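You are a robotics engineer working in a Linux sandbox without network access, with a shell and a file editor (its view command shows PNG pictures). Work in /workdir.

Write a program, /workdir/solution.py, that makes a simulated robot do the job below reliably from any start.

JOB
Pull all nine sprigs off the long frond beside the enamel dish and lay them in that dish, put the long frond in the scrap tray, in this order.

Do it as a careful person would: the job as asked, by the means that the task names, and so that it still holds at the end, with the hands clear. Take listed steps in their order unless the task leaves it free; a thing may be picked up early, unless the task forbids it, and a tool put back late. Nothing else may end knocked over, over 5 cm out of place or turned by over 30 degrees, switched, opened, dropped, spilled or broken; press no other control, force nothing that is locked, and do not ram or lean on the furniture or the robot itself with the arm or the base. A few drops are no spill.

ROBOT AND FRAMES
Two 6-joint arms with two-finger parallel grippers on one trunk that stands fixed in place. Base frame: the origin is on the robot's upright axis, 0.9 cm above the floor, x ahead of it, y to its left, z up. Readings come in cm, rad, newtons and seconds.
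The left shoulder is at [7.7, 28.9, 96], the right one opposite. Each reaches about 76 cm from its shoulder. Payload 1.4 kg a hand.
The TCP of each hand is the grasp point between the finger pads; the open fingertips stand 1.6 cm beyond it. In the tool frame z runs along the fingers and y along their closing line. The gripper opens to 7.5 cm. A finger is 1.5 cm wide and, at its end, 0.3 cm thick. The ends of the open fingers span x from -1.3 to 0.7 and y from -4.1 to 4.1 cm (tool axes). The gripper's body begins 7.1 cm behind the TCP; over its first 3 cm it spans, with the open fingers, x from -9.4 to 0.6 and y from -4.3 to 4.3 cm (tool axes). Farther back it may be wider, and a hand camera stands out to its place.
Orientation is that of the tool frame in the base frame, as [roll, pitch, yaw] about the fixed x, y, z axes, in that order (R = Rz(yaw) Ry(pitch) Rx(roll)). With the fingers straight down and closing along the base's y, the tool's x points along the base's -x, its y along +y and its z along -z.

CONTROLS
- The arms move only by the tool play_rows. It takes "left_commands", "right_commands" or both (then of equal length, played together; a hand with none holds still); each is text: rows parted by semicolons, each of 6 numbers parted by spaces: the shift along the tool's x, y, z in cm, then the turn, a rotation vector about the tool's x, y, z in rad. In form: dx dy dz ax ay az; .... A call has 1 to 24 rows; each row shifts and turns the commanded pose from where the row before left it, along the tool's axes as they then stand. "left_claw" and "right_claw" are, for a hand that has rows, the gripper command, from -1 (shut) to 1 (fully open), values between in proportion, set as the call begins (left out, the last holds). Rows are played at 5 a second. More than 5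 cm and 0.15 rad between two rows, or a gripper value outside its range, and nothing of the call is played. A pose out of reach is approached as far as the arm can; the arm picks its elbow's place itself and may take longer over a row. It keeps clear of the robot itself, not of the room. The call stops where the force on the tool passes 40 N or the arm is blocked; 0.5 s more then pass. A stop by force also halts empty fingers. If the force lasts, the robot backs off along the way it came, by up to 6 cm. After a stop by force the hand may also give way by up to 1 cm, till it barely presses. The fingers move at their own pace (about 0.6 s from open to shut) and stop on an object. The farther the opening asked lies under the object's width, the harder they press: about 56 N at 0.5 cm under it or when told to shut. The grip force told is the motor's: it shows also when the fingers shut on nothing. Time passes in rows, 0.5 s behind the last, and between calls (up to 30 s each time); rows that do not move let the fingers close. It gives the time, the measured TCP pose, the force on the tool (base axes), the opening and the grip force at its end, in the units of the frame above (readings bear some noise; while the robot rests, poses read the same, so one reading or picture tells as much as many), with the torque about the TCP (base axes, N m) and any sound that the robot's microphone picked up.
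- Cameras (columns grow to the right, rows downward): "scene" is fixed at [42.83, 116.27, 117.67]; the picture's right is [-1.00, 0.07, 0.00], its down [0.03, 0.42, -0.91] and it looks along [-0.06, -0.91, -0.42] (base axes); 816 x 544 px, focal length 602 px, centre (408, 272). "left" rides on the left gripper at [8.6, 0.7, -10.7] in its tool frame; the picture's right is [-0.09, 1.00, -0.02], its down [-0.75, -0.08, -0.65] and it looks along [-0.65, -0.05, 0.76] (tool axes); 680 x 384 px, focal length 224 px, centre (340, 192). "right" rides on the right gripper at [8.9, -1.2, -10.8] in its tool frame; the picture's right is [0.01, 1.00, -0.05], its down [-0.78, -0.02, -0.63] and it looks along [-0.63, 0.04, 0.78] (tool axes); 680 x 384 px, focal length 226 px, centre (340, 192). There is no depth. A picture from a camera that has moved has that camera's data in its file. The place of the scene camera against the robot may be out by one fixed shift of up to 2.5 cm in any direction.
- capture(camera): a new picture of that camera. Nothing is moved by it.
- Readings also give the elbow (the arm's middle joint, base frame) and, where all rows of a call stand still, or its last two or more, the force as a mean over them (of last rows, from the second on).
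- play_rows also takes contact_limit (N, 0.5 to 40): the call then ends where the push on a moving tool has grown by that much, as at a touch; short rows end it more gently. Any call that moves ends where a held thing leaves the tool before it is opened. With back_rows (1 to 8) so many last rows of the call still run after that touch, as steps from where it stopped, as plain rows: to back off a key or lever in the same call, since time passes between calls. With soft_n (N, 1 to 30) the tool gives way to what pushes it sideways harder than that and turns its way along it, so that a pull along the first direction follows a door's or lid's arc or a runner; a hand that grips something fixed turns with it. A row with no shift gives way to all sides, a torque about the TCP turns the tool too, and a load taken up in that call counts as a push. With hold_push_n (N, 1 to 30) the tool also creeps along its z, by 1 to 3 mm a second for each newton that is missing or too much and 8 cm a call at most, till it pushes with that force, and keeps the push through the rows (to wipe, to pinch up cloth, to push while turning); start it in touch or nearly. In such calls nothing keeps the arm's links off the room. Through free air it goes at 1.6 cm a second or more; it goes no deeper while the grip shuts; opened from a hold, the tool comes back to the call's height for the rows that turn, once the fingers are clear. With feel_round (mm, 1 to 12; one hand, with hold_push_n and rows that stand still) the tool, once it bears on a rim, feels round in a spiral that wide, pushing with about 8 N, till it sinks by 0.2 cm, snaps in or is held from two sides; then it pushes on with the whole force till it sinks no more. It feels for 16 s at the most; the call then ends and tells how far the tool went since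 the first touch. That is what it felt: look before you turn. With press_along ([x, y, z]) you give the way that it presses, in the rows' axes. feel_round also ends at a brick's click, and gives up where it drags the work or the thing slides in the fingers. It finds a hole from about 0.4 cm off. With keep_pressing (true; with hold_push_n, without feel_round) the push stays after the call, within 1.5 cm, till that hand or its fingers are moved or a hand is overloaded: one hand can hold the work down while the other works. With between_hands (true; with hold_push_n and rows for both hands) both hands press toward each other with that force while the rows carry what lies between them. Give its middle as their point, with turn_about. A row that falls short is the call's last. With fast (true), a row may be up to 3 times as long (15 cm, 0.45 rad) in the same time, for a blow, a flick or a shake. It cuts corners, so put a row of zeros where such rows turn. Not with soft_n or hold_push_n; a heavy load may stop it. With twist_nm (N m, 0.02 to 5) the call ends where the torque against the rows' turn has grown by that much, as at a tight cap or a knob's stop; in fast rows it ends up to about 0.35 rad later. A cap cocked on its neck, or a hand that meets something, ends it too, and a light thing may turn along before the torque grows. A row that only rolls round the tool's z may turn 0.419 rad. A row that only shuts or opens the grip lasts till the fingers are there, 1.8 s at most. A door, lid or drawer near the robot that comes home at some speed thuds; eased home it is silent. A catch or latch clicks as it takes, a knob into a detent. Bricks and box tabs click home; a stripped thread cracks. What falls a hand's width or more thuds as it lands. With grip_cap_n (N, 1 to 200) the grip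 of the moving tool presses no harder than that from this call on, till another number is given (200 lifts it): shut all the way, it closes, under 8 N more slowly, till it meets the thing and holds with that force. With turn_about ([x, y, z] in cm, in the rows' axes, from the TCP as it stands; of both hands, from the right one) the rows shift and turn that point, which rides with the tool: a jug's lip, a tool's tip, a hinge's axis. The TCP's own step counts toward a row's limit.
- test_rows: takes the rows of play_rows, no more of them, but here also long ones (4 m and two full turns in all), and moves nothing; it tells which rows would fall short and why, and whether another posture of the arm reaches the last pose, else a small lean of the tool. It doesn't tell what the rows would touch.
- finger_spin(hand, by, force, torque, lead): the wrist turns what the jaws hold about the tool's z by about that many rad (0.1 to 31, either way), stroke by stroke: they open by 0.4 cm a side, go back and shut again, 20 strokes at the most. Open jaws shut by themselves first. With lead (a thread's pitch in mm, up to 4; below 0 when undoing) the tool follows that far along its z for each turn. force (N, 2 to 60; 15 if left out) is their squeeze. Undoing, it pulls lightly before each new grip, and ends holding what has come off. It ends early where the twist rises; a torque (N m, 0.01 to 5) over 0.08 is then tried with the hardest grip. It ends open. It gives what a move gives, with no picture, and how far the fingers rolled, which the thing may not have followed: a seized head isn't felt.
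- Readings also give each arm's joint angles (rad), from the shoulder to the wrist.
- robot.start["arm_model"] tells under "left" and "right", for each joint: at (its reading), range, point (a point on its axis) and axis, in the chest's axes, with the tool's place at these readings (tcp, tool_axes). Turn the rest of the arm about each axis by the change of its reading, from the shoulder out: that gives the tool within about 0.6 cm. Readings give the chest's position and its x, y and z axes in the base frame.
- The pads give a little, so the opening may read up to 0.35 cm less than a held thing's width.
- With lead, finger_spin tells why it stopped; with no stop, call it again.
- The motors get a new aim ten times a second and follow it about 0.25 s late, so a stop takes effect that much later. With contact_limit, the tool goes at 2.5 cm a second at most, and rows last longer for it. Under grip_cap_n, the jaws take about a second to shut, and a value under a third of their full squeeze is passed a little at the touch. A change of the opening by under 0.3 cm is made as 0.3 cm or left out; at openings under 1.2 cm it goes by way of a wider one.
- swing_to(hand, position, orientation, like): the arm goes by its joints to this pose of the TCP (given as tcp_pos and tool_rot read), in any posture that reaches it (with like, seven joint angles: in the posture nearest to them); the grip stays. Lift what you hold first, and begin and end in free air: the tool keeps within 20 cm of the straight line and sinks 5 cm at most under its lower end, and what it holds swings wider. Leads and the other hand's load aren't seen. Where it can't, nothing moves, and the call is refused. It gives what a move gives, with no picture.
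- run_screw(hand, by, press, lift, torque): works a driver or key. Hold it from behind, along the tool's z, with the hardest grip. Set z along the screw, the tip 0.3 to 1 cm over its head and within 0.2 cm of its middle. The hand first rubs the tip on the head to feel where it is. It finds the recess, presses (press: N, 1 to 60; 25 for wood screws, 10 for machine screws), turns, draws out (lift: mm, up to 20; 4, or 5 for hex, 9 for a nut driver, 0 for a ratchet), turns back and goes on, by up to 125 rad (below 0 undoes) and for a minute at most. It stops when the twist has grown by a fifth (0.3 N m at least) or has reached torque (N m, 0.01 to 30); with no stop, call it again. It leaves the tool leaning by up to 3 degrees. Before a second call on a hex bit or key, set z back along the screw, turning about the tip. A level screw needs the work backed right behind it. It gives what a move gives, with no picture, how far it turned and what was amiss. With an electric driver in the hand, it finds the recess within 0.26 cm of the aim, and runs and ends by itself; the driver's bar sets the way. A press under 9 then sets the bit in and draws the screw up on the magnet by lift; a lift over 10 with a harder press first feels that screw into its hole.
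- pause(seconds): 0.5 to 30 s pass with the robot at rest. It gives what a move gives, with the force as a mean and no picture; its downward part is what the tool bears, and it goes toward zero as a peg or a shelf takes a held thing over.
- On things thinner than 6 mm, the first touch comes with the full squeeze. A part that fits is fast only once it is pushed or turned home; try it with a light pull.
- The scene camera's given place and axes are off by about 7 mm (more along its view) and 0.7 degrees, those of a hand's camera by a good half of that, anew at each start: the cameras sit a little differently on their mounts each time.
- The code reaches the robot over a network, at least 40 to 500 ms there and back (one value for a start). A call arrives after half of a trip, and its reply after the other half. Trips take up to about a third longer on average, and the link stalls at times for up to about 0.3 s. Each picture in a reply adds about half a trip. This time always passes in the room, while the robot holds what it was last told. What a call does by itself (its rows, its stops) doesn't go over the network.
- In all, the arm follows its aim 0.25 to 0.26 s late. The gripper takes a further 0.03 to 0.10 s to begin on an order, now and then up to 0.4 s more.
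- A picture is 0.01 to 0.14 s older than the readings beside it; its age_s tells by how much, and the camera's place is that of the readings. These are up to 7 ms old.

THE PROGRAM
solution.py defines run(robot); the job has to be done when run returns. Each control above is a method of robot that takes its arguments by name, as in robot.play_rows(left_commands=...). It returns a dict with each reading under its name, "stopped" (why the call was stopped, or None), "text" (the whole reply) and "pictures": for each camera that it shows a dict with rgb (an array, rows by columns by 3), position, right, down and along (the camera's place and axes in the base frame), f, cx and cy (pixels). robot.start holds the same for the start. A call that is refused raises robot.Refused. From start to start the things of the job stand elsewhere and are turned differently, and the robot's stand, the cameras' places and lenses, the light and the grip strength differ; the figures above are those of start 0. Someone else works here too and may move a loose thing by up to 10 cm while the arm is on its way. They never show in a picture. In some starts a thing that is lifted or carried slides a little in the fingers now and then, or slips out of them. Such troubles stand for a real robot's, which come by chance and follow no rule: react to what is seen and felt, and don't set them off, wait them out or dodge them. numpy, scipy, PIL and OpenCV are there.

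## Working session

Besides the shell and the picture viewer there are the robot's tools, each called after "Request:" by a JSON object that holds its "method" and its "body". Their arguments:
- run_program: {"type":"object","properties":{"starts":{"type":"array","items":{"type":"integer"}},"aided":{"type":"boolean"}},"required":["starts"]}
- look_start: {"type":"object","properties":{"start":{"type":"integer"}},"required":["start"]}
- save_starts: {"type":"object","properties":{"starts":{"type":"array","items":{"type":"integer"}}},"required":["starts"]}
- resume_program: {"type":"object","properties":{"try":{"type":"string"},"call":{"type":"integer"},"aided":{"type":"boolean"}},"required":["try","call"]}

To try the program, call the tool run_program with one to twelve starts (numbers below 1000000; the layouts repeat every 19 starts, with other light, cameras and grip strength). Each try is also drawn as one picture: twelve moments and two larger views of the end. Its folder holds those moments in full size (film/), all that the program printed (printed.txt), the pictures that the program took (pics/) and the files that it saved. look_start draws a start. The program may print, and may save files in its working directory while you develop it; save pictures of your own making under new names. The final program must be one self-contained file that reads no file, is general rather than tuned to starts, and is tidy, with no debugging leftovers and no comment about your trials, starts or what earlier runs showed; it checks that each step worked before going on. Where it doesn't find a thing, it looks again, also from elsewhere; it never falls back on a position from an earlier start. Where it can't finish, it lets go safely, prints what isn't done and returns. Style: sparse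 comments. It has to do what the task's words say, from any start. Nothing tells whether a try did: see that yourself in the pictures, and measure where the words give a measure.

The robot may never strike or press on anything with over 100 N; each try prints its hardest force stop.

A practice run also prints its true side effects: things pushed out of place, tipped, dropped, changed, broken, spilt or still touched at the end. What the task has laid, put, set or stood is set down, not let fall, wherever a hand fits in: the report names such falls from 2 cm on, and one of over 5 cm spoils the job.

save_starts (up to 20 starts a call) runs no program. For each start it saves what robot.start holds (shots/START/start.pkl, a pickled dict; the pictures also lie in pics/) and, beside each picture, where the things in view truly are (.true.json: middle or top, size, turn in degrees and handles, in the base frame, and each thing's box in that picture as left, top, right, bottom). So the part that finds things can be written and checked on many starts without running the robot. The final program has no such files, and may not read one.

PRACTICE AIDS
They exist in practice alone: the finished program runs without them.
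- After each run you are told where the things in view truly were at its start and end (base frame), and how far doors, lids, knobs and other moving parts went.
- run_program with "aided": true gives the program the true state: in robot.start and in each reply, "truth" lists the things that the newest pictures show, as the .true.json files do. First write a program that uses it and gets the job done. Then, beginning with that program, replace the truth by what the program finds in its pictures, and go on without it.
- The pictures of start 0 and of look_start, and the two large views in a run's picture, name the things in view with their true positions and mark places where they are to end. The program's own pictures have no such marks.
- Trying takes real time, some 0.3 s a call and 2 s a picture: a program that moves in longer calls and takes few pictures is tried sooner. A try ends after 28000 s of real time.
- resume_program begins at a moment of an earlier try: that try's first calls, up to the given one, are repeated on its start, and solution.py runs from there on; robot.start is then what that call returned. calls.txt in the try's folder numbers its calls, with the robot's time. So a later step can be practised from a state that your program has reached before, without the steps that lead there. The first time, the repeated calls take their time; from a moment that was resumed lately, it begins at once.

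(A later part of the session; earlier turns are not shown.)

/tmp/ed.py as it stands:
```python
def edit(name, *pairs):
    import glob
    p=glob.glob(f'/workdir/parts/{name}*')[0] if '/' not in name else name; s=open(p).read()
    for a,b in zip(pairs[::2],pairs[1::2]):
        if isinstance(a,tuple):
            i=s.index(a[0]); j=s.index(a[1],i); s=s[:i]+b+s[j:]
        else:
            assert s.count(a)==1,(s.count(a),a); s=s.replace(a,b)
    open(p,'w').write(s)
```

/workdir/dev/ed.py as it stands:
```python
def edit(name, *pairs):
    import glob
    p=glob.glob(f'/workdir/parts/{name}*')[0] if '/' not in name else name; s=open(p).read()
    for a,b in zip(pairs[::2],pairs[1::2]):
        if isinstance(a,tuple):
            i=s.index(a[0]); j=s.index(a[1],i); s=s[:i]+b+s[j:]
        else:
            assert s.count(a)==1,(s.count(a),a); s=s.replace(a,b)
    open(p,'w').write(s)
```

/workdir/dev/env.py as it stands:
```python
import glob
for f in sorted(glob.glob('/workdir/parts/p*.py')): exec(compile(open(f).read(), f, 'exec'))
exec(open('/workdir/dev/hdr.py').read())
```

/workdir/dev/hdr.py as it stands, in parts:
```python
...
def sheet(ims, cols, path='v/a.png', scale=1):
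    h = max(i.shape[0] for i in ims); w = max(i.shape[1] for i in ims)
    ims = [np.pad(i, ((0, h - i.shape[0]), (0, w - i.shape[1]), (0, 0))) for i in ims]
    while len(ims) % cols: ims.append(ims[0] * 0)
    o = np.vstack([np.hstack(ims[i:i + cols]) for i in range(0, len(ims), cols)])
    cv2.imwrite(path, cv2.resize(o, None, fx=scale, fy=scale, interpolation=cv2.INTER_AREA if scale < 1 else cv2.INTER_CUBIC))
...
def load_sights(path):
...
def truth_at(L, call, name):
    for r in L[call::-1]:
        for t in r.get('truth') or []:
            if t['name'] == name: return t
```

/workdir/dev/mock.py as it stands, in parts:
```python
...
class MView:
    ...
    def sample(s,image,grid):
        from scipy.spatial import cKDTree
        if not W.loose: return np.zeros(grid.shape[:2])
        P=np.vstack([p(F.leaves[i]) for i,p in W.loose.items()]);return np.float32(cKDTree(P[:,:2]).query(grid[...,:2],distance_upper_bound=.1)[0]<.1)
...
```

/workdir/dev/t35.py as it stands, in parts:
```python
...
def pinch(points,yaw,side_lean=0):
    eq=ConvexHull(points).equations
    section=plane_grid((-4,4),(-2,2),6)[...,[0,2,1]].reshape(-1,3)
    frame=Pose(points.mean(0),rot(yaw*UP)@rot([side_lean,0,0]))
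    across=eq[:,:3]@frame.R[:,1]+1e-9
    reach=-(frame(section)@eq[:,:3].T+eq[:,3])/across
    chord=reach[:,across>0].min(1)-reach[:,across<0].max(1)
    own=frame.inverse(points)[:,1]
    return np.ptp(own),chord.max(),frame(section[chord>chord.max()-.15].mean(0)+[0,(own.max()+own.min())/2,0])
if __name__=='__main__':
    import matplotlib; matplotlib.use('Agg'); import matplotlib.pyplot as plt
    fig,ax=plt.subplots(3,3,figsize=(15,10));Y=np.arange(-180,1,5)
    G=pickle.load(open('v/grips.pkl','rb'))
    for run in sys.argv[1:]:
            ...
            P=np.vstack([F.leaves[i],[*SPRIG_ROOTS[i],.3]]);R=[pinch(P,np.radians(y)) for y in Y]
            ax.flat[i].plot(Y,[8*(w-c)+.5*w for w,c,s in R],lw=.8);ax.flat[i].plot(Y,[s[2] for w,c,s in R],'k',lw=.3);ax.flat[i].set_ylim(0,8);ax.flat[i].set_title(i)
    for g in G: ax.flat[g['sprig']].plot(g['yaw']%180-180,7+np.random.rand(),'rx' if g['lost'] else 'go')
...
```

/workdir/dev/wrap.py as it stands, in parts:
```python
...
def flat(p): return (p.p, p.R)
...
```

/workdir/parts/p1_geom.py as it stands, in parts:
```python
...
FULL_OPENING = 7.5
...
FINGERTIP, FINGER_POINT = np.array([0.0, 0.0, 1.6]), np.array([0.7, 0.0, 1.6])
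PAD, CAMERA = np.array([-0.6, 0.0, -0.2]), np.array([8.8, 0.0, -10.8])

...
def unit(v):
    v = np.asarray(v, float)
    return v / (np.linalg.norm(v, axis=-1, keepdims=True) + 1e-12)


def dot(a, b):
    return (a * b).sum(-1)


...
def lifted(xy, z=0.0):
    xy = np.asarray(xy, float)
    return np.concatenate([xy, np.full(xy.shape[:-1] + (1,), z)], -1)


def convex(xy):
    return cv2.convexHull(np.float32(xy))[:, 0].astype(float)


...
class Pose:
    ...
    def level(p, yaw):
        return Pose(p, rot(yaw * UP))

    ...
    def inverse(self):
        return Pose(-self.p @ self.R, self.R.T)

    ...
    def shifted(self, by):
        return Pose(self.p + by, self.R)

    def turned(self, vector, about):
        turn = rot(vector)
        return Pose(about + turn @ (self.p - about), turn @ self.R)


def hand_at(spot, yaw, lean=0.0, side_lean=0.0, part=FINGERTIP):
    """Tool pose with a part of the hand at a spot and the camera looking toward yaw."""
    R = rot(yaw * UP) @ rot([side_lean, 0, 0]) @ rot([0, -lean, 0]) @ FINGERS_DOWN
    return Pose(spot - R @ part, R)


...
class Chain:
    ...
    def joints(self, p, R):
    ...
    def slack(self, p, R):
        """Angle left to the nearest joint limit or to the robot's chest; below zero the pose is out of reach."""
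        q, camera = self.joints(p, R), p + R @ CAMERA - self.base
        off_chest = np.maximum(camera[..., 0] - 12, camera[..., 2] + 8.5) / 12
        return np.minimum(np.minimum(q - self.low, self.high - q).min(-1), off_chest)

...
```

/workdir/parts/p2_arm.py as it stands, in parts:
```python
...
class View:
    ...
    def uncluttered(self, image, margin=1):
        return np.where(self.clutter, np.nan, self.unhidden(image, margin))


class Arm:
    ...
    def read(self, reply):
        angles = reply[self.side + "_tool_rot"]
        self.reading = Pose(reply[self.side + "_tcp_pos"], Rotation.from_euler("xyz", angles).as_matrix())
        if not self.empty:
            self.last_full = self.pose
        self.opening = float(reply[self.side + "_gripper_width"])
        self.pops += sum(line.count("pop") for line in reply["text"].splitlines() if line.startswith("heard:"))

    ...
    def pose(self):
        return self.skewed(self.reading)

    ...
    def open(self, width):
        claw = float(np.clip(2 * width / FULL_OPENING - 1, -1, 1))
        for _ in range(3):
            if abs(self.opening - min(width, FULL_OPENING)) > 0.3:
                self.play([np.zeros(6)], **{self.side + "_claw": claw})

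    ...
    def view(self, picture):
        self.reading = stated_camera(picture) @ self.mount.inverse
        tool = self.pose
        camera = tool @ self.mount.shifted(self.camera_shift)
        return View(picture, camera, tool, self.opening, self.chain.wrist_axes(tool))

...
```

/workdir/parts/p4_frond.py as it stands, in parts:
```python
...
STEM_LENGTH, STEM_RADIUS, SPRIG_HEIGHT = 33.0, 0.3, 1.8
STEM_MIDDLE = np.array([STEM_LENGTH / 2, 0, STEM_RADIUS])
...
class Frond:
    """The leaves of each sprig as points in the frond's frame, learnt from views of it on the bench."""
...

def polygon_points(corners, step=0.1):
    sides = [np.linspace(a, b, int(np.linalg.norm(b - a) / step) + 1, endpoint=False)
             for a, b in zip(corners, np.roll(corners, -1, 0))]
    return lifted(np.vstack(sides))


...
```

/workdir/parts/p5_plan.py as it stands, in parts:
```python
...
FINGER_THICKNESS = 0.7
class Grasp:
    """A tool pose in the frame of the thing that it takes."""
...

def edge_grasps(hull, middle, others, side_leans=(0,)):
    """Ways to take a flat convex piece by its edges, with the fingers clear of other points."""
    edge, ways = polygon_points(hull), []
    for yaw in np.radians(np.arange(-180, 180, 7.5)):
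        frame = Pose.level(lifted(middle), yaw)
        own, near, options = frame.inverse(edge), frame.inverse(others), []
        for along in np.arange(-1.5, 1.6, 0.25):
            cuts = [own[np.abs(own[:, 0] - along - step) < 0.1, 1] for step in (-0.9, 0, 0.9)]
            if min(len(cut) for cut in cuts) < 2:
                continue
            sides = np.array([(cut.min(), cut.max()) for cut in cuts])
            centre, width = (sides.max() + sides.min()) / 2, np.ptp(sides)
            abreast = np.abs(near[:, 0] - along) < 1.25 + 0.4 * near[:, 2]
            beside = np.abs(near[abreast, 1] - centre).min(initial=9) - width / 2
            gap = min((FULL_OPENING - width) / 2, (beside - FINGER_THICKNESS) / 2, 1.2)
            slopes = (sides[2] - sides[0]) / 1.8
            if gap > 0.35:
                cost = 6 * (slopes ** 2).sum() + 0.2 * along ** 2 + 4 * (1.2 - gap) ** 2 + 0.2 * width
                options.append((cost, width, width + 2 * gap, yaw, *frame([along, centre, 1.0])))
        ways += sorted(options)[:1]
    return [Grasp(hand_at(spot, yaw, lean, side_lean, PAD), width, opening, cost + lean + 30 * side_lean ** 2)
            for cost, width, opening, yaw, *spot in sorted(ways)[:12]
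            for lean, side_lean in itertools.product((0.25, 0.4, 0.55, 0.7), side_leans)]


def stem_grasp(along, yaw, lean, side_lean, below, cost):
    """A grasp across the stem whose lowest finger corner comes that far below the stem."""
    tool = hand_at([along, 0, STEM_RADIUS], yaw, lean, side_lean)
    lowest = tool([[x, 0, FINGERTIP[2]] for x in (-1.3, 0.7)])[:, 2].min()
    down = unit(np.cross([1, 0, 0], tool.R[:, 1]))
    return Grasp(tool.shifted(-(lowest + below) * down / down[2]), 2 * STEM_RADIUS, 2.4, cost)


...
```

```bash
cd /workdir; python3 - <<'E'
exec(open('/workdir/dev/ed.py').read())
edit('/workdir/dev/t35.py',("    import matplotlib","    G=pickle"),"""    ims=[np.full((260,380,3),255,np.uint8) for _ in range(9)];Y=np.arange(-180,1,5);px=lambda y,v:np.int32(np.c_[10+2*(np.array(y)+180),255-30*np.array(v)])
    for i,im in enumerate(ims):
        for y in range(-180,1,30): cv2.polylines(im,[px([y,y],[0,8])],0,(220,220,220))
        for v in range(9): cv2.polylines(im,[px([-180,0],[v,v])],0,(220,220,220))
        cv2.putText(im,str(i),(12,250),0,.6,(0,0,0))
""",("            ax.flat[i].plot(Y,[8","dpi=75)"),"""            cv2.polylines(ims[i],[px(Y,[8*(w-c)+.5*w for w,c,s in R])],0,(200,90,0));cv2.polylines(ims[i],[px(Y,[s[2] for w,c,s in R])],0,(0,0,0))
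    for g in G: cv2.circle(ims[g['sprig']],px([g['yaw']%180-180],[7+np.random.rand()])[0],3,(0,0,255) if g['lost'] else (0,160,0),-1)
    sheet(ims,3""","dpi=75)",")")
E
python3 dev/t35.py runs/030* runs/023_start8[014]
```

```text
(no output)
```

View /workdir/v/a.png

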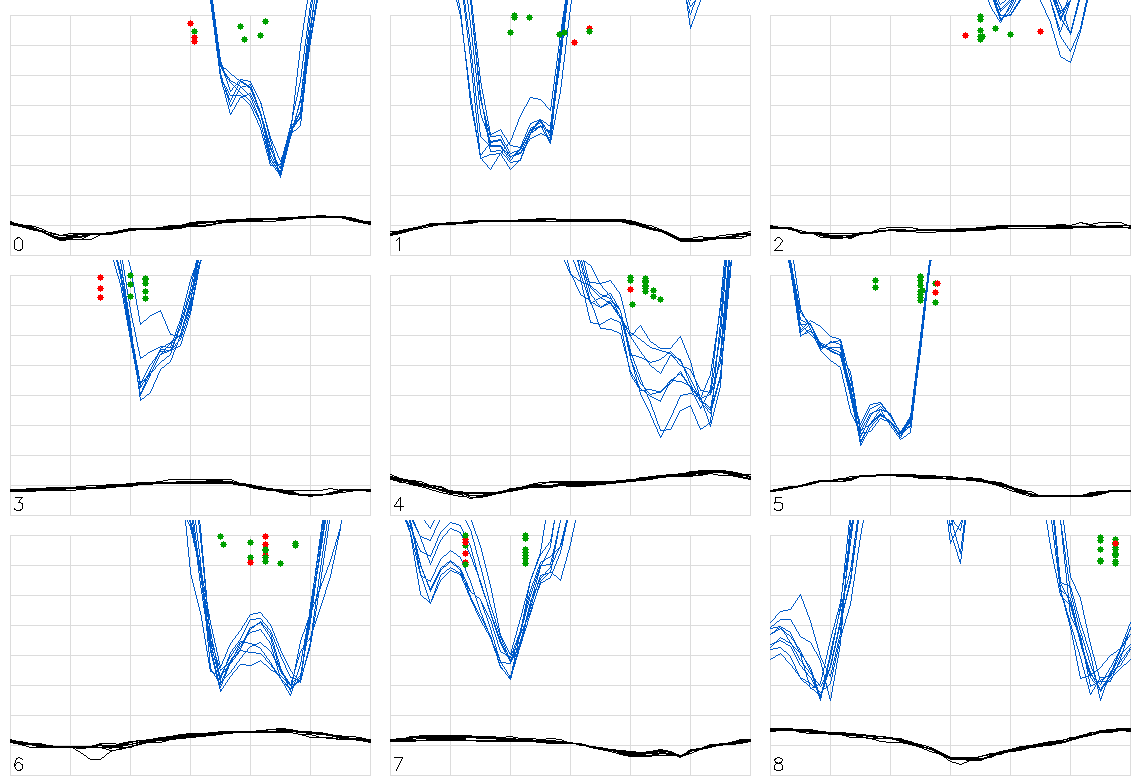

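```bash
cd /workdir; python3 - <<'E'
exec(open('/workdir/dev/ed.py').read())
edit('/workdir/dev/t35.py',("    eq=Convex","if __name__"),"""    frame=Pose.level(points.mean(0)*[1,1,0],yaw);own=frame.inverse(points);edge=polygon_points(convex(own[:,:2]),.05)
    along=np.arange(-4,4,.1);cut=np.abs(edge[:,0]-along[:,None])<.3
    chord=np.where(cut,edge[:,1],-9).max(1)-np.where(cut,edge[:,1],9).min(1)
    z=[own[s*own[:,1]>(s*own[:,1]).max()-.3,2].mean() for s in(-1,1)]
    return np.ptp(own[:,1]),chord.max(),[0,0,np.mean(z),*z]
""",";cv2.polylines(ims[i],[px(Y,[s[2] for w,c,s in R])],0,(0,0,0))",";cv2.polylines(ims[i],[px(Y,[s[k] for w,c,s in R]) for k in(3,4)],0,(0,0,0))")
E
python3 dev/t35.py runs/030* runs/023_start8[014]
```

```text
(no output)
```

View /workdir/v/a.png

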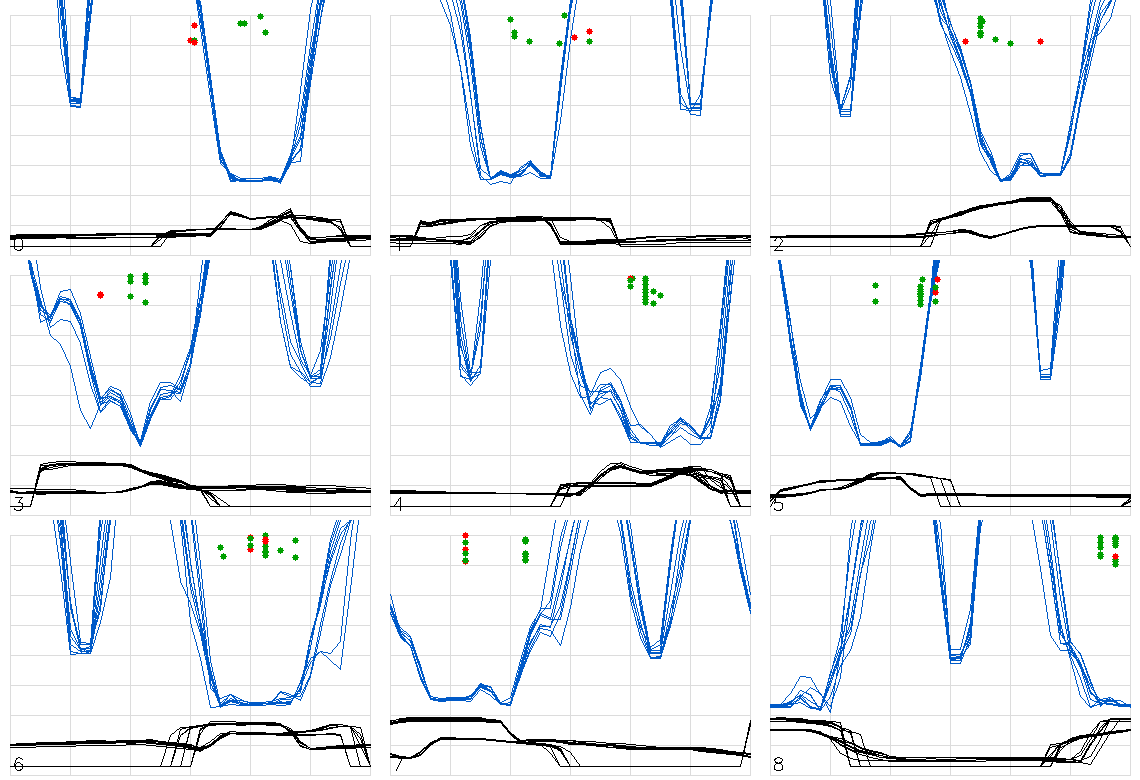

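```bash
cd /workdir; cat dev/wrap.py; python3 - <<'E'
exec(open('/workdir/dev/ed.py').read())
edit('p5',("def edge_grasps","def stem_grasp"),'''def edge_grasps(points, others, side_leans=(0,)):
    """Ways to pinch a sprig where both pads meet its outline squarely, with the fingers clear of other points."""
    edge, along = polygon_points(convex(points[:, :2])), np.arange(-4, 4, 0.1)
    ways, costs = [], []
    for yaw in np.radians(np.arange(-180, 180, 5)):
        frame = Pose.level(points.mean(0) * [1, 1, 0], yaw)
        own, outline, near = map(frame.inverse, (points, edge, others))
        cuts = np.abs(outline[:, 0] - along[:, None]) < 0.3
        chords = np.where(cuts, outline[:, 1], -9).max(1) - np.where(cuts, outline[:, 1], 9).min(1)
        sides, width = (own[:, 1].min(), own[:, 1].max()), np.ptp(own[:, 1])
        heights = [own[np.abs(own[:, 1] - side) < 0.3, 2].mean() for side in sides]
        spot = np.array([along[chords > chords.max() - 0.15].mean(), np.mean(sides), np.mean(heights)])
        abreast = np.abs(near[:, 0] - spot[0]) < 1.25 + 0.4 * near[:, 2]
        beside = np.abs(near[abreast, 1] - spot[1]).min(initial=9) - width / 2
        gap = min((FULL_OPENING - width) / 2, (beside - FINGER_THICKNESS) / 2, 1.2)
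        ways.append((frame(spot), yaw, width, gap, heights[1] - heights[0]))
        costs.append(8 * (width - chords.max()) + 0.3 * width)
    costs = ndimage.uniform_filter1d(costs, 3, mode="wrap")
    grasps = [Grasp(hand_at(spot, yaw, lean, side_lean, PAD), width, width + 2 * gap,
                    cost + 4 * (1.2 - gap) ** 2 + 1.5 * (step - width * side_lean) ** 2 + lean + 15 * side_lean ** 2)
              for cost, (spot, yaw, width, gap, step) in zip(costs, ways) if gap > 0.35 and cost < min(costs) + 2.5
              for lean, side_lean in itertools.product((0.25, 0.4, 0.55), side_leans)]
    least = min((grasp.cost for grasp in grasps), default=0)
    return [Grasp(grasp.tool, grasp.width, grasp.opening, grasp.cost - least) for grasp in grasps]


''')
edit('p1','np.array([-0.6, 0.0, -0.2]), np.array([8.8, 0.0, -10.8])','np.array([-0.4, 0.0, -0.2]), np.array([8.8, 0.0, -10.8]), np.array([-10.0, 0.0, -16.0])','PAD, CAMERA =','PAD, CAMERA, MOTOR =',
'''        q, camera = self.joints(p, R), p + R @ CAMERA - self.base
        off_chest = np.maximum(camera[..., 0] - 12, camera[..., 2] + 8.5) / 12
''','''        q, camera, motor = self.joints(p, R), p + R @ CAMERA - self.base, p + R @ MOTOR - self.base
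        off_chest = np.minimum(np.maximum(camera[..., 0] - 12, camera[..., 2] + 8.5), motor[..., 0] - 12) / 12
''')
edit('p4','''def polygon_points''','''def track_stem(view, pose, about, spread):
    """As Frond.track, for the bare stem: the picture is searched for its line, and that line for its ends."""
    image = view.uncluttered(view.stalk, 2)
    camera = pose.inverse(view.camera.p)
    along, offsets = np.arange(-6, STEM_LENGTH + 6, 0.2), np.arange(-6, 6, 0.08)
    axis = lifted(np.outer(along, [1, 0]), STEM_RADIUS)
    normal = unit(np.cross([1, 0, 0], camera - axis[0]))
    grid = axis + offsets[:, None, None] * normal
    stalk = view.sample(image, pose(grid))
    signs = ndimage.gaussian_filter1d(np.nan_to_num(stalk - 0.3), 1.2, axis=0)
    on_stem, columns = np.abs(along - STEM_LENGTH / 2) < STEM_LENGTH / 2, np.arange(len(along))
    weight = on_stem / np.linalg.norm(axis - camera, axis=1)

    ends = np.indices((len(offsets),) * 2).reshape(2, -1).T
    sway = np.c_[[normal] * 2, np.cross(axis[[0, -1]] - about, normal)] * spread
    surprise = dot(offsets[ends] @ np.linalg.inv(sway @ sway.T + 0.3 * np.eye(2)), offsets[ends])
    lines = np.linspace(*ends.T, len(along), axis=1).round().astype(np.int16)
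    rows = lines[(signs[lines, columns] @ weight / weight.sum() - 0.003 * surprise).argmax()]
    line, profile = grid[rows, columns], stalk[rows, columns]
    seen = np.isfinite(profile)
    found = np.flatnonzero(on_stem & (profile > 0.3))
    if len(found) < 25:
        return pose, 0.0
    plane = unit(np.cross(line[0] - camera, line[-1] - camera))
    marks = [(axis[i], plane / 0.05) for i in found[[0, -1]]]
    for end, way in ((0, -1), (STEM_LENGTH, 1)):
        i = (way * np.cumsum(signs[rows, columns]) - 0.1 * (along - end) ** 2).argmax()
        if seen[max(i - 6, 0):i + 7].all() and abs(along[i] - end) < 4:
            marks.append(([end, 0, STEM_RADIUS], np.cross(plane, unit(line[i] - camera)) / 0.3))

    def moved(x):
        return Pose().turned(x[3:] * spread[3:], about).shifted(x[:3] * spread[:3])

    points, normals = map(np.array, zip(*marks))
    x = least_squares(lambda x: np.r_[dot(moved(x)(points) - camera, normals), x], np.zeros(6)).x
    STATE["stem"] = x * spread, along[found[[0, -1]]], len(marks)  #dbg
    return pose @ moved(x), np.average(profile[seen] > 0.3, weights=weight[seen])


def polygon_points''')
E
cat > dev/t36.py <<'E'
exec(open('/workdir/dev/env.py').read())
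STATE={}
def err(L,call,p):
    t=truth_at(L,call,'long frond');return f"{(p(STEM_MIDDLE)-t['centre']).round(1)} y{(np.degrees(p.yaw)-t['yaw']+90)%180-90:.1f} p{np.degrees(p.R[2,0]):.1f}"
for run in sys.argv[1:]:
    L,F,S,views=load_sights(run)
    for c,s in S.items():
        if len(s['sprigs']): continue
        v=views(s)[0];p0=Pose(*s['pose']);STATE['stem']=[0,0,0];t0=time.time();p,fit=track_stem(v,p0,s['about'],s['spread'])
        print(run[-3:],c,'in',err(L,c,p0),'| old',err(L,c,Pose(*s['out'])),round(s['likeness'],2),'| new',err(L,c,p),round(fit,2),*STATE['stem'][1:],'T',truth_at(L,c,'long frond')['tilt'])
print(time.time()-t0)
E
```

```text
# ---- dev wrapper
import pickle, time, traceback
np.set_printoptions(linewidth=200, suppress=True, precision=2)
LOG = []; NOTES = []; TRUTH = {}; STATE = {}
SNAPS = {}
def freeze(job):
    import io
    f = io.BytesIO()
    class P(pickle.Pickler):
        def persistent_id(s, o):
            if o is job.left.robot: return 'robot'
            if isinstance(o, type) and globals().get(o.__name__) is o: return o.__name__
            if isinstance(o, np.ndarray) and o.nbytes > 20000:
                key = f'#{hash(o.tobytes())}'; SNAPS.setdefault(key, o.copy()); return key
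    P(f).dump(job.__dict__); return f.getvalue()
def thaw(job, robot, run, call):
    import io
    store = pickle.load(open(f'/workdir/runs/{run}/snaps.pkl', 'rb'))
    class U(pickle.Unpickler):
        def persistent_load(s, name): return robot if name == 'robot' else store[name] if name[0] == '#' else globals()[name]
    old = U(io.BytesIO(store[max(k for k in store if isinstance(k, int) and k <= call)])).load()
    for k, v in old.items():
        if k in ('left', 'right'): v.__dict__ = {**job.__dict__[k].__dict__, **v.__dict__}
        job.__dict__[k] = v
if 'RESUME' in globals():
    _init = Job.__init__
    def init(self, robot):
        _init(self, type('R', (), {'start': pickle.load(open('/workdir/shots/0/start.pkl', 'rb'))})); thaw(self, robot, *RESUME)
    Job.__init__ = init
def note(*a):
    if a[0] == '==': SNAPS[len(LOG) - 1 + globals().get('RESUME', (0, 0))[1]] = freeze(STATE['job'])
    t = next((r['t'] for r in LOG[::-1] if 't' in r), 0)
    NOTES.append(f"[{len(LOG) - 1} {t:.0f}s] " + " ".join(str(np.round(x, 2) if isinstance(x, (float, np.floating)) else x) for x in a))
    if STATE.get('echo'): print(NOTES[-1])
def keep(r):
    for p in (r.get('pictures') or {}).values(): p['index'] = len(LOG)
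    for t in r.get('truth') or []:
        if 'top' in t and 'centre' not in t: t = {**t, 'centre': list(np.array(t['top']) + [0, 0, 1.35]), 'tilt': 0}
        TRUTH[t['name'] if t['name'] != 'leafy sprig' else tuple(t['size'][:2])] = t
    LOG.append({k: ({c: {a: (b if a != 'rgb' or STATE.get('offline') else cv2.imencode('.png', np.asarray(b), [cv2.IMWRITE_PNG_COMPRESSION, 1])[1]) for a, b in p.items()} for c, p in v.items()} if k == 'pictures' else v) for k, v in r.items()})
def truth_error(pose, at=(0, 0, 0), name='long frond'):
    if name not in TRUTH: return ''
    f = TRUTH[name]; a = np.radians(f['yaw'])
    mid = {'long frond': [16.5, 0, .3], 'enamel dish': [0, 0, 1.5], 'scrap tray': [0, 0, 1.75]}[name]
    return f"ERR {pose(mid) - f['centre']} yaw {np.degrees(wrap(2 * (pose.yaw - a)) / 2):.1f} truetilt {f['tilt']}"
class Logged:
    def __init__(s, robot):
        s.robot = robot; s.start = robot.start; s.Refused = robot.Refused; keep(robot.start)
    def __getattr__(s, name):
        def call(**kw):
            r = getattr(s.robot, name)(**kw); keep({**r, 'call': (name, kw)})
            for line in r['text'].splitlines():
                if line.startswith('heard'): note('     HEARD', name, line)
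            for side in ('left', 'right'):
                if r.get(side + '_gripper_width', 0) > 1.0 and r.get(side + '_gripper_force', 0) > 6: note('     FORCE', side, r[side + '_gripper_width'], r[side + '_gripper_force'])
            return r
        return call
SIGHTS = []
def flat(p): return (p.p, p.R)
if 'Frond' in globals():
    _track = Frond.track
    def track(self, view, pose, sprigs, about, spread):
        out = _track(self, view, pose, sprigs, about, spread); views = [view]
        STATE['model'] = (self.leaves, self.hulls, self.debug)
        SIGHTS.append(dict(call=len(LOG) - 1, views=[(v.picture['index'], flat(v.camera), flat(v.tool), v.opening, np.packbits(v.clutter)) for v in views],
                           pose=flat(pose), sprigs=list(sprigs), about=about, spread=spread, out=flat(out[0]), likeness=out[1]))
        return out
    Frond.track = track
_run = run
def run(robot):
    t0 = time.process_time()
    try: _run(Logged(robot))
    except BaseException: note(traceback.format_exc()); print(traceback.format_exc()[-600:])
    finally:
        note('cpu', time.process_time() - t0)
        if True:
            pickle.dump(SNAPS, open('snaps.pkl', 'wb')); pickle.dump(LOG, open('log.pkl', 'wb')); pickle.dump((STATE.get('model'), SIGHTS), open('sights.pkl', 'wb')); open('notes.txt', 'w').write("\n".join(NOTES) + "\n")
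```

```bash
cd /workdir; python3 dev/t36.py runs/030* runs/023_start8[14] | sed 's/  */ /g; s/\[ /[/g'
```

```text
101 245 in [-0.1 -1.7 0.4] y-0.2 p0.2 | old [1.6 -1.2 0. ] y-0.2 p-1.3 0.97 | new [1.6 -2. 0.1] y-0.2 p-1.3 0.98 [0. 32.8] 4 T 1
101 247 in [1.5 -1. 0. ] y-0.0 p-1.3 | old [4.3 -5.8 0.1] y11.3 p-1.2 0.4 | new [-0.5 -2. 0. ] y0.1 p-1.3 0.97 [0.2 32.2] 3 T 1
101 253 in [0.2 -1.7 0.4] y1.1 p0.8 | old [1.3 -1.4 0.3] y1.1 p0.1 0.97 | new [1.3 -2.1 0.3] y1.1 p0.2 0.97 [0. 32.8] 4 T 2
101 255 in [1.3 -1.4 0.2] y1.1 p0.1 | old [-0.6 -1.8 0.3] y0.4 p0.1 0.97 | new [-0.6 -2. 0.3] y0.4 p0.1 0.99 [0. 32.6] 4 T 2
101 257 in [-0.6 -1.8 0.3] y0.3 p0.1 | old [-1.1 -1.9 0.3] y0.5 p0.1 0.97 | new [-1.1 -1.9 0.3] y0.4 p0.1 1.0 [0. 27.8] 3 T 2
101 259 in [-1.1 -1.9 0.3] y0.6 p0.1 | old [-1.1 -1.9 0.3] y0.4 p0.1 0.98 | new [-1. -1.9 0.3] y0.4 p0.1 1.0 [0. 27.6] 3 T 2
101 263 in [-1.1 -1.9 0.3] y0.4 p0.1 | old [-1. -1.9 0.3] y0.6 p0.1 0.96 | new [-1. -1.9 0.3] y0.4 p0.1 1.0 [0. 29.] 3 T 2
101 380 in [-2.6 7.1 -17.7] y-24.4 p-26.8 | old [-3.2 6.5 -17.8] y-25.2 p-26.7 0.15 | new [-2.6 7.1 -17.7] y-24.4 p-26.8 0.0 0 0 T 71
109 316 in [-1.3 -1.1 0.2] y-0.9 p-0.4 | old [-3. 1.8 0.8] y-0.9 p1.9 0.95 | new [-3.1 2. 0.8] y-0.9 p2.1 0.92 [3. 28.6] 3 T 3
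109 318 in [-2.9 1.8 0.8] y-1.0 p1.9 | old [-0.7 -2.9 0.6] y-4.9 p1.9 0.97 | new [-1.7 2.2 0.8] y-4.9 p1.9 0.9 [1. 28.8] 2 T 3
109 320 in [-0.7 -2.9 0.6] y-4.9 p1.9 | old [0.7 -2.7 0.6] y-4.6 p1.9 0.98 | new [0.7 -2.7 0.6] y-4.9 p1.9 1.0 [15. 25.] 2 T 3
109 325 in [0.7 -2.7 0.6] y-4.6 p1.9 | old [0.9 -2.6 0.6] y-4.7 p1.9 0.97 | new [0.9 -2.6 0.6] y-4.8 p1.9 1.0 [1. 25.8] 2 T 3
109 329 in [0.9 -2.6 0.6] y-4.7 p1.9 | old [0.9 -2.6 0.6] y-4.8 p1.9 0.98 | new [0.9 -2.6 0.6] y-4.7 p1.9 1.0 [1.6 26. ] 2 T 3
109 333 in [0.9 -2.6 0.6] y-4.8 p1.9 | old [0.9 -2.6 0.6] y-4.8 p1.9 0.98 | new [0.9 -2.6 0.6] y-5.0 p1.9 1.0 [1.2 25.8] 2 T 3
109 338 in [0.9 -2.6 0.6] y-4.8 p1.9 | old [0.9 -2.6 0.6] y-5.3 p1.9 0.96 | new [0.9 -2.6 0.6] y-5.3 p1.9 1.0 [0.8 26.4] 2 T 3
109 353 in [0.9 -2.7 0.7] y-5.6 p0.6 | old [0.5 -2.7 0.7] y-0.8 p0.6 0.87 | new [0.5 -2.7 0.7] y-0.8 p0.6 0.85 [2.6 20.6] 3 T 4
109 355 in [0.5 -2.7 0.7] y-0.8 p0.6 | old [0.5 -2.7 0.7] y-0.7 p0.6 0.86 | new [0.5 -2.7 0.7] y-0.8 p0.6 0.84 [2.8 20.8] 3 T 4
109 361 in [0.5 -2.7 0.7] y-0.7 p0.6 | old [0.4 -2.7 0.7] y-0.8 p0.6 0.84 | new [0.5 -2.7 0.7] y-1.0 p0.6 0.81 [2.6 16.2] 3 T 4
109 386 in [-0.2 -0. 0.1] y-5.2 p0.0 | old [0.2 0.2 0.1] y-5.3 p-0.0 0.9 | new [0.3 0.2 0.1] y-5.0 p-0.0 0.91 [0. 32.8] 4 T 0
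110 197 in [-0.3 -1.8 0. ] y-1.9 p-0.1 | old [-1.3 1.3 0. ] y-1.9 p-0.1 0.96 | new [-1.1 1. -0. ] y-1.9 p-0.1 0.88 [3.6 31.4] 3 T 1
110 199 in [-1.2 1.3 -0. ] y-1.9 p-0.2 | old [-0.7 -0.6 -0. ] y-2.7 p-0.2 0.98 | new [-0.5 -1. -0. ] y-2.6 p-0.2 0.92 [0. 30.8] 4 T 1
110 202 in [-0.7 -0.6 -0. ] y-2.7 p-0.2 | old [-0.4 -0.5 -0. ] y-2.5 p-0.2 0.97 | new [-0.4 -0.5 -0. ] y-2.5 p-0.2 0.99 [0. 32.6] 3 T 1
110 207 in [-0.4 -0.5 -0. ] y-2.5 p-0.2 | old [-0.2 -0.5 -0. ] y-2.3 p-0.2 0.98 | new [-0.2 -0.5 -0. ] y-2.3 p-0.2 1.0 [0.6 32.8] 3 T 1
112 287 in [1.3 -0. 0.7] y2.7 p0.3 | old [2.2 0. 0.1] y2.8 p-2.1 0.84 | new [1.7 0.2 0.3] y2.8 p-1.5 0.9 [0.6 30.2] 3 T 0
112 289 in [2.2 -0. 0.2] y2.8 p-1.9 | old [3.2 -3.8 0.3] y6.8 p-1.9 0.44 | new [0.5 -0.4 0.2] y2.7 p-1.9 0.7 [13.8 32.8] 3 T 0
112 297 in [1.6 -0.1 0.6] y1.9 p0.2 | old [1.8 0.2 0.3] y1.9 p-1.1 0.86 | new [1.4 0.5 0.4] y1.9 p-0.5 0.94 [0.6 31.8] 3 T 2
112 299 in [1.9 0.1 0.2] y1.9 p-1.2 | old [1.5 -0.9 0.2] y5.7 p-1.2 0.47 | new [0.4 -0.2 0.2] y1.9 p-1.2 0.67 [13.8 32.8] 2 T 2
112 307 in [1.2 0.2 0.9] y2.0 p0.3 | old [1.4 0.3 0.5] y2.0 p-1.1 0.84 | new [0.7 0.8 0.7] y2.0 p-0.4 0.9 [0.6 30. ] 3 T 2
112 309 in [1.4 0.3 0.5] y2.0 p-1.1 | old [2.3 -3.1 0.6] y4.2 p-1.1 0.62 | new [0.5 -0.6 0.5] y2.3 p-1.1 0.62 [14.2 32.8] 3 T 2
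112 314 in [2.3 -3.1 0.6] y4.2 p-1.1 | old [1.4 -3.6 0.6] y2.9 p-1.1 0.9 | new [1.3 -3.7 0.6] y2.4 p-1.1 0.83 [7.4 29.6] 2 T 2
112 318 in [1.4 -3.6 0.6] y2.9 p-1.1 | old [1.3 -3.7 0.6] y2.3 p-1.1 0.91 | new [1.3 -3.7 0.6] y2.1 p-1.1 0.85 [6. 29.8] 2 T 2
112 323 in [1.3 -3.7 0.6] y2.3 p-1.1 | old [1.4 -3.6 0.6] y2.3 p-1.1 0.94 | new [1.3 -3.7 0.6] y2.3 p-1.1 0.93 [6.2 29.6] 2 T 2
112 421 in [2. -1.2 -0.8] y2.3 p-0.1 | old [2.2 -1.2 -0.8] y2.9 p-0.1 0.74 | new [2. -1.2 -0.8] y2.3 p-0.1 0.0 0 0 T 4
112 425 in [2.5 -0.5 -0.9] y3.0 p0.1 | old [3.8 -2. -0.9] y3.0 p0.1 0.92 | new [3.6 -2. -0.8] y3.0 p0.5 1.0 [0. 25.8] 3 T 4
112 427 in [3.8 -2. -0.9] y3.1 p-0.1 | old [7.1 -5.7 -0.9] y8.2 p-0.0 0.88 | new [0.6 -2.8 -0.9] y2.7 p-0.1 0.84 [11.2 31. ] 2 T 4
112 432 in [7.1 -5.7 -0.9] y8.2 p-0.0 | old [7.1 -5.8 -0.9] y7.7 p-0.0 0.12 | new [7.1 -5.7 -0.9] y8.2 p-0.0 0.0 0 0 T 4
112 437 in [8.3 -4.1 -0.8] y7.9 p0.1 | old [6.1 -5.8 -0.7] y7.9 p0.7 0.51 | new [2.9 -2.5 -0.3] y7.9 p4.4 0.97 [1.2 32.8] 3 T 4
112 439 in [8.3 -4.1 -0.8] y8.0 p0.2 | old [6.1 -5.8 -0.7] y8.0 p0.6 0.5 | new [2.9 -2.7 -0.2] y8.0 p4.6 0.98 [1. 32.8] 3 T 4
112 441 in [8.3 -4.1 -0.8] y8.0 p0.2 | old [6.2 -5.9 -0.7] y8.0 p0.6 0.5 | new [2.8 -2.6 -0.2] y8.0 p4.6 0.98 [1. 32.8] 3 T 4
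112 443 in [8.3 -4.1 -0.8] y8.0 p0.2 | old [6.1 -5.9 -0.7] y8.0 p0.8 0.51 | new [2.8 -2.6 -0.2] y8.0 p4.6 0.98 [1. 32.8] 3 T 4
112 445 in [8.3 -4.1 -0.8] y8.0 p0.2 | old [6.2 -5.9 -0.7] y8.0 p0.6 0.5 | new [2.9 -2.7 -0.2] y8.0 p4.6 0.98 [0.8 32.8] 3 T 4
113 273 in [1.4 1.1 0.4] y1.7 p-0.8 | old [1.7 0.9 -0.5] y1.7 p-4.4 0.94 | new [1.8 0.7 -0.4] y1.7 p-4.3 0.93 [0. 32.6] 4 T 2
113 275 in [1.7 0.9 -0.5] y1.7 p-4.4 | old [2.2 -1.4 -0.3] y3.6 p-4.4 0.87 | new [0.8 -0.1 -0.5] y3.1 p-4.4 0.88 [1.6 32.4] 4 T 2
113 277 in [2.2 -1.4 -0.3] y3.6 p-4.4 | old [1.6 -1.9 -0.3] y2.9 p-4.4 0.95 | new [1.6 -2. -0.3] y2.9 p-4.4 0.93 [2.6 32.8] 4 T 2
113 283 in [1.6 -1.9 -0.3] y2.9 p-4.4 | old [1.8 -1.8 -0.3] y2.9 p-4.4 0.93 | new [1.8 -1.8 -0.3] y2.9 p-4.4 1.0 [1.4 32.8] 3 T 2
113 287 in [1.8 -1.8 -0.3] y2.9 p-4.4 | old [1.8 -1.7 -0.3] y2.9 p-4.4 0.93 | new [1.8 -1.7 -0.3] y2.9 p-4.4 1.0 [0. 32.8] 3 T 2
113 435 in [-0.5 -0.6 0.4] y1.1 p0.1 | old [0.7 -1. 0.4] y1.5 p0.1 0.65 | new [1. -1. 0.4] y4.5 p0.1 0.45 [4.2 25.2] 3 T 1
113 440 in [1. -0.5 0.3] y1.9 p-0.3 | old [2. -0.2 -0.5] y1.9 p-3.4 0.95 | new [2. -0.4 -0.5] y1.9 p-3.4 0.97 [1.2 28.4] 3 T 1
113 442 in [1.9 -0.2 -0.5] y1.8 p-3.4 | old [2.3 -4. -0.3] y14.6 p-3.4 0.54 | new [0.5 0. -0.5] y2.7 p-3.4 1.0 [1.8 30. ] 2 T 1
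113 446 in [2. -0.3 -0.6] y1.9 p-0.3 | old [2.1 -0.7 -0.7] y1.9 p-0.6 0.96 | new [2. -0.7 -0.6] y1.9 p-0.3 1.0 [0. 28.6] 3 T 2
113 448 in [2.2 -0.7 -0.7] y1.8 p-0.6 | old [0.5 -2.9 -0.6] y4.1 p-0.6 0.87 | new [0.6 -0.5 -0.7] y3.4 p-0.6 1.0 [2. 31.4] 2 T 2
113 450 in [0.5 -2.9 -0.6] y4.2 p-0.6 | old [-0.6 -2.8 -0.6] y3.2 p-0.6 0.91 | new [-0.6 -2.8 -0.6] y3.3 p-0.6 0.73 [3.2 25. ] 2 T 2
113 453 in [-0.6 -2.8 -0.6] y3.1 p-0.6 | old [-0.5 -2.9 -0.6] y2.9 p-0.6 0.94 | new [-0.5 -2.9 -0.6] y3.3 p-0.6 0.97 [1.2 25.2] 3 T 2
113 456 in [-0.5 -2.9 -0.6] y2.9 p-0.6 | old [-0.4 -2.9 -0.6] y3.0 p-0.6 0.94 | new [-0.4 -2.9 -0.6] y2.7 p-0.6 0.98 [1.6 25.6] 2 T 2
113 459 in [-0.4 -2.9 -0.6] y3.0 p-0.6 | old [-0.3 -2.9 -0.6] y3.1 p-0.6 0.95 | new [-0.3 -2.9 -0.6] y3.0 p-0.6 1.0 [3.4 25.8] 2 T 2
113 463 in [-0.3 -2.9 -0.6] y3.1 p-0.6 | old [-0.3 -2.9 -0.6] y3.0 p-0.6 0.95 | new [-0.3 -2.9 -0.6] y2.9 p-0.6 1.0 [2.2 25.8] 2 T 2
113 467 in [-0.3 -2.9 -0.6] y3.0 p-0.6 | old [-0.3 -2.9 -0.6] y3.1 p-0.6 0.95 | new [-0.4 -2.9 -0.6] y3.2 p-0.6 0.99 [1. 25.8] 2 T 2
113 497 in [0.8 -0.2 0.2] y4.9 p5.7 | old [0.1 0.2 0.1] y2.6 p5.7 0.94 | new [0. 0.6 0.1] y2.1 p5.7 0.99 [0. 32.6] 4 T 6
113 501 in [0.1 0.2 0.2] y2.6 p5.7 | old [-0.3 0.2 0.2] y2.5 p5.7 0.99 | new [-0.3 0.2 0.2] y2.8 p5.7 1.0 [8.6 29.6] 2 T 6
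113 508 in [-0.3 0.2 0.2] y2.5 p5.7 | old [-0.3 0.2 0.2] y2.4 p5.7 0.97 | new [-0.3 0.2 0.2] y2.1 p5.7 1.0 [7.4 27.8] 2 T 6
113 526 in [-0.2 0.1 0.3] y3.4 p5.9 | old [-0.3 0.1 0.3] y2.9 p5.9 0.84 | new [-0.2 0.1 0.3] y3.0 p5.9 0.9 [8. 21.6] 2 T 6
113 545 in [0.2 0.8 0.1] y2.3 p0.0 | old [0.1 0.6 0.1] y2.4 p-0.0 0.93 | new [0.1 0.2 0.1] y2.8 p-0.0 0.99 [0. 32.6] 4 T 0
t81 299 in [0.1 -2.2 -0.8] y0.6 p0.4 | old [1. -2.2 -0.8] y0.5 p0.4 0.94 | new [1. -2.2 -0.8] y0.6 p0.4 0.95 [2.2 32.8] 4 T 2
t81 304 in [1.5 -1.3 -0.6] y0.4 p0.1 | old [-0.3 -0.4 -0.6] y1.0 p0.1 0.98 | new [-0.3 -0.6 -0.6] y0.9 p0.1 1.0 [6. 32.8] 3 T 1
t81 306 in [-0.3 -0.4 -0.6] y1.0 p0.1 | old [-0.6 -0.5 -0.6] y0.9 p0.1 0.97 | new [-0.6 -0.5 -0.6] y1.0 p0.1 1.0 [0. 26.8] 3 T 1
t81 311 in [-0.6 -0.5 -0.6] y0.9 p0.1 | old [-0.5 -0.5 -0.6] y0.9 p0.1 0.94 | new [-0.6 -0.5 -0.6] y0.9 p0.1 0.96 [0. 27.4] 2 T 1
t81 345 in [0.5 0.5 0.1] y0.6 p0.0 | old [0.4 0.6 0.1] y0.7 p-0.0 0.96 | new [0.4 1.1 0.1] y0.9 p-0.0 1.0 [0. 32.8] 4 T 0
t84 402 in [-1.9 -2.9 -1. ] y-1.9 p0.4 | old [0.1 -3.2 -1. ] y-2.4 p0.4 0.95 | new [0.1 -3.2 -1. ] y-2.3 p0.4 0.91 [3.4 31.8] 3 T 2
t84 409 in [0.7 -1.9 -0.7] y-2.8 p-0.0 | old [0.3 -5.6 -0.7] y-1.8 p-0.1 0.97 | new [-0.3 -2.1 -0.7] y-1.7 p-0.1 1.0 [3.6 29.2] 2 T 1
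t84 411 in [0.3 -5.6 -0.7] y-1.8 p-0.1 | old [1. -5.4 -0.7] y-1.9 p-0.1 0.97 | new [1. -5.4 -0.7] y-2.0 p-0.1 0.96 [1.6 23.8] 3 T 1
t84 417 in [1. -5.4 -0.7] y-1.9 p-0.1 | old [1. -5.4 -0.7] y-1.7 p-0.1 0.97 | new [1. -5.4 -0.7] y-1.8 p-0.1 1.0 [0. 25.2] 3 T 1
0.08147764205932617
```

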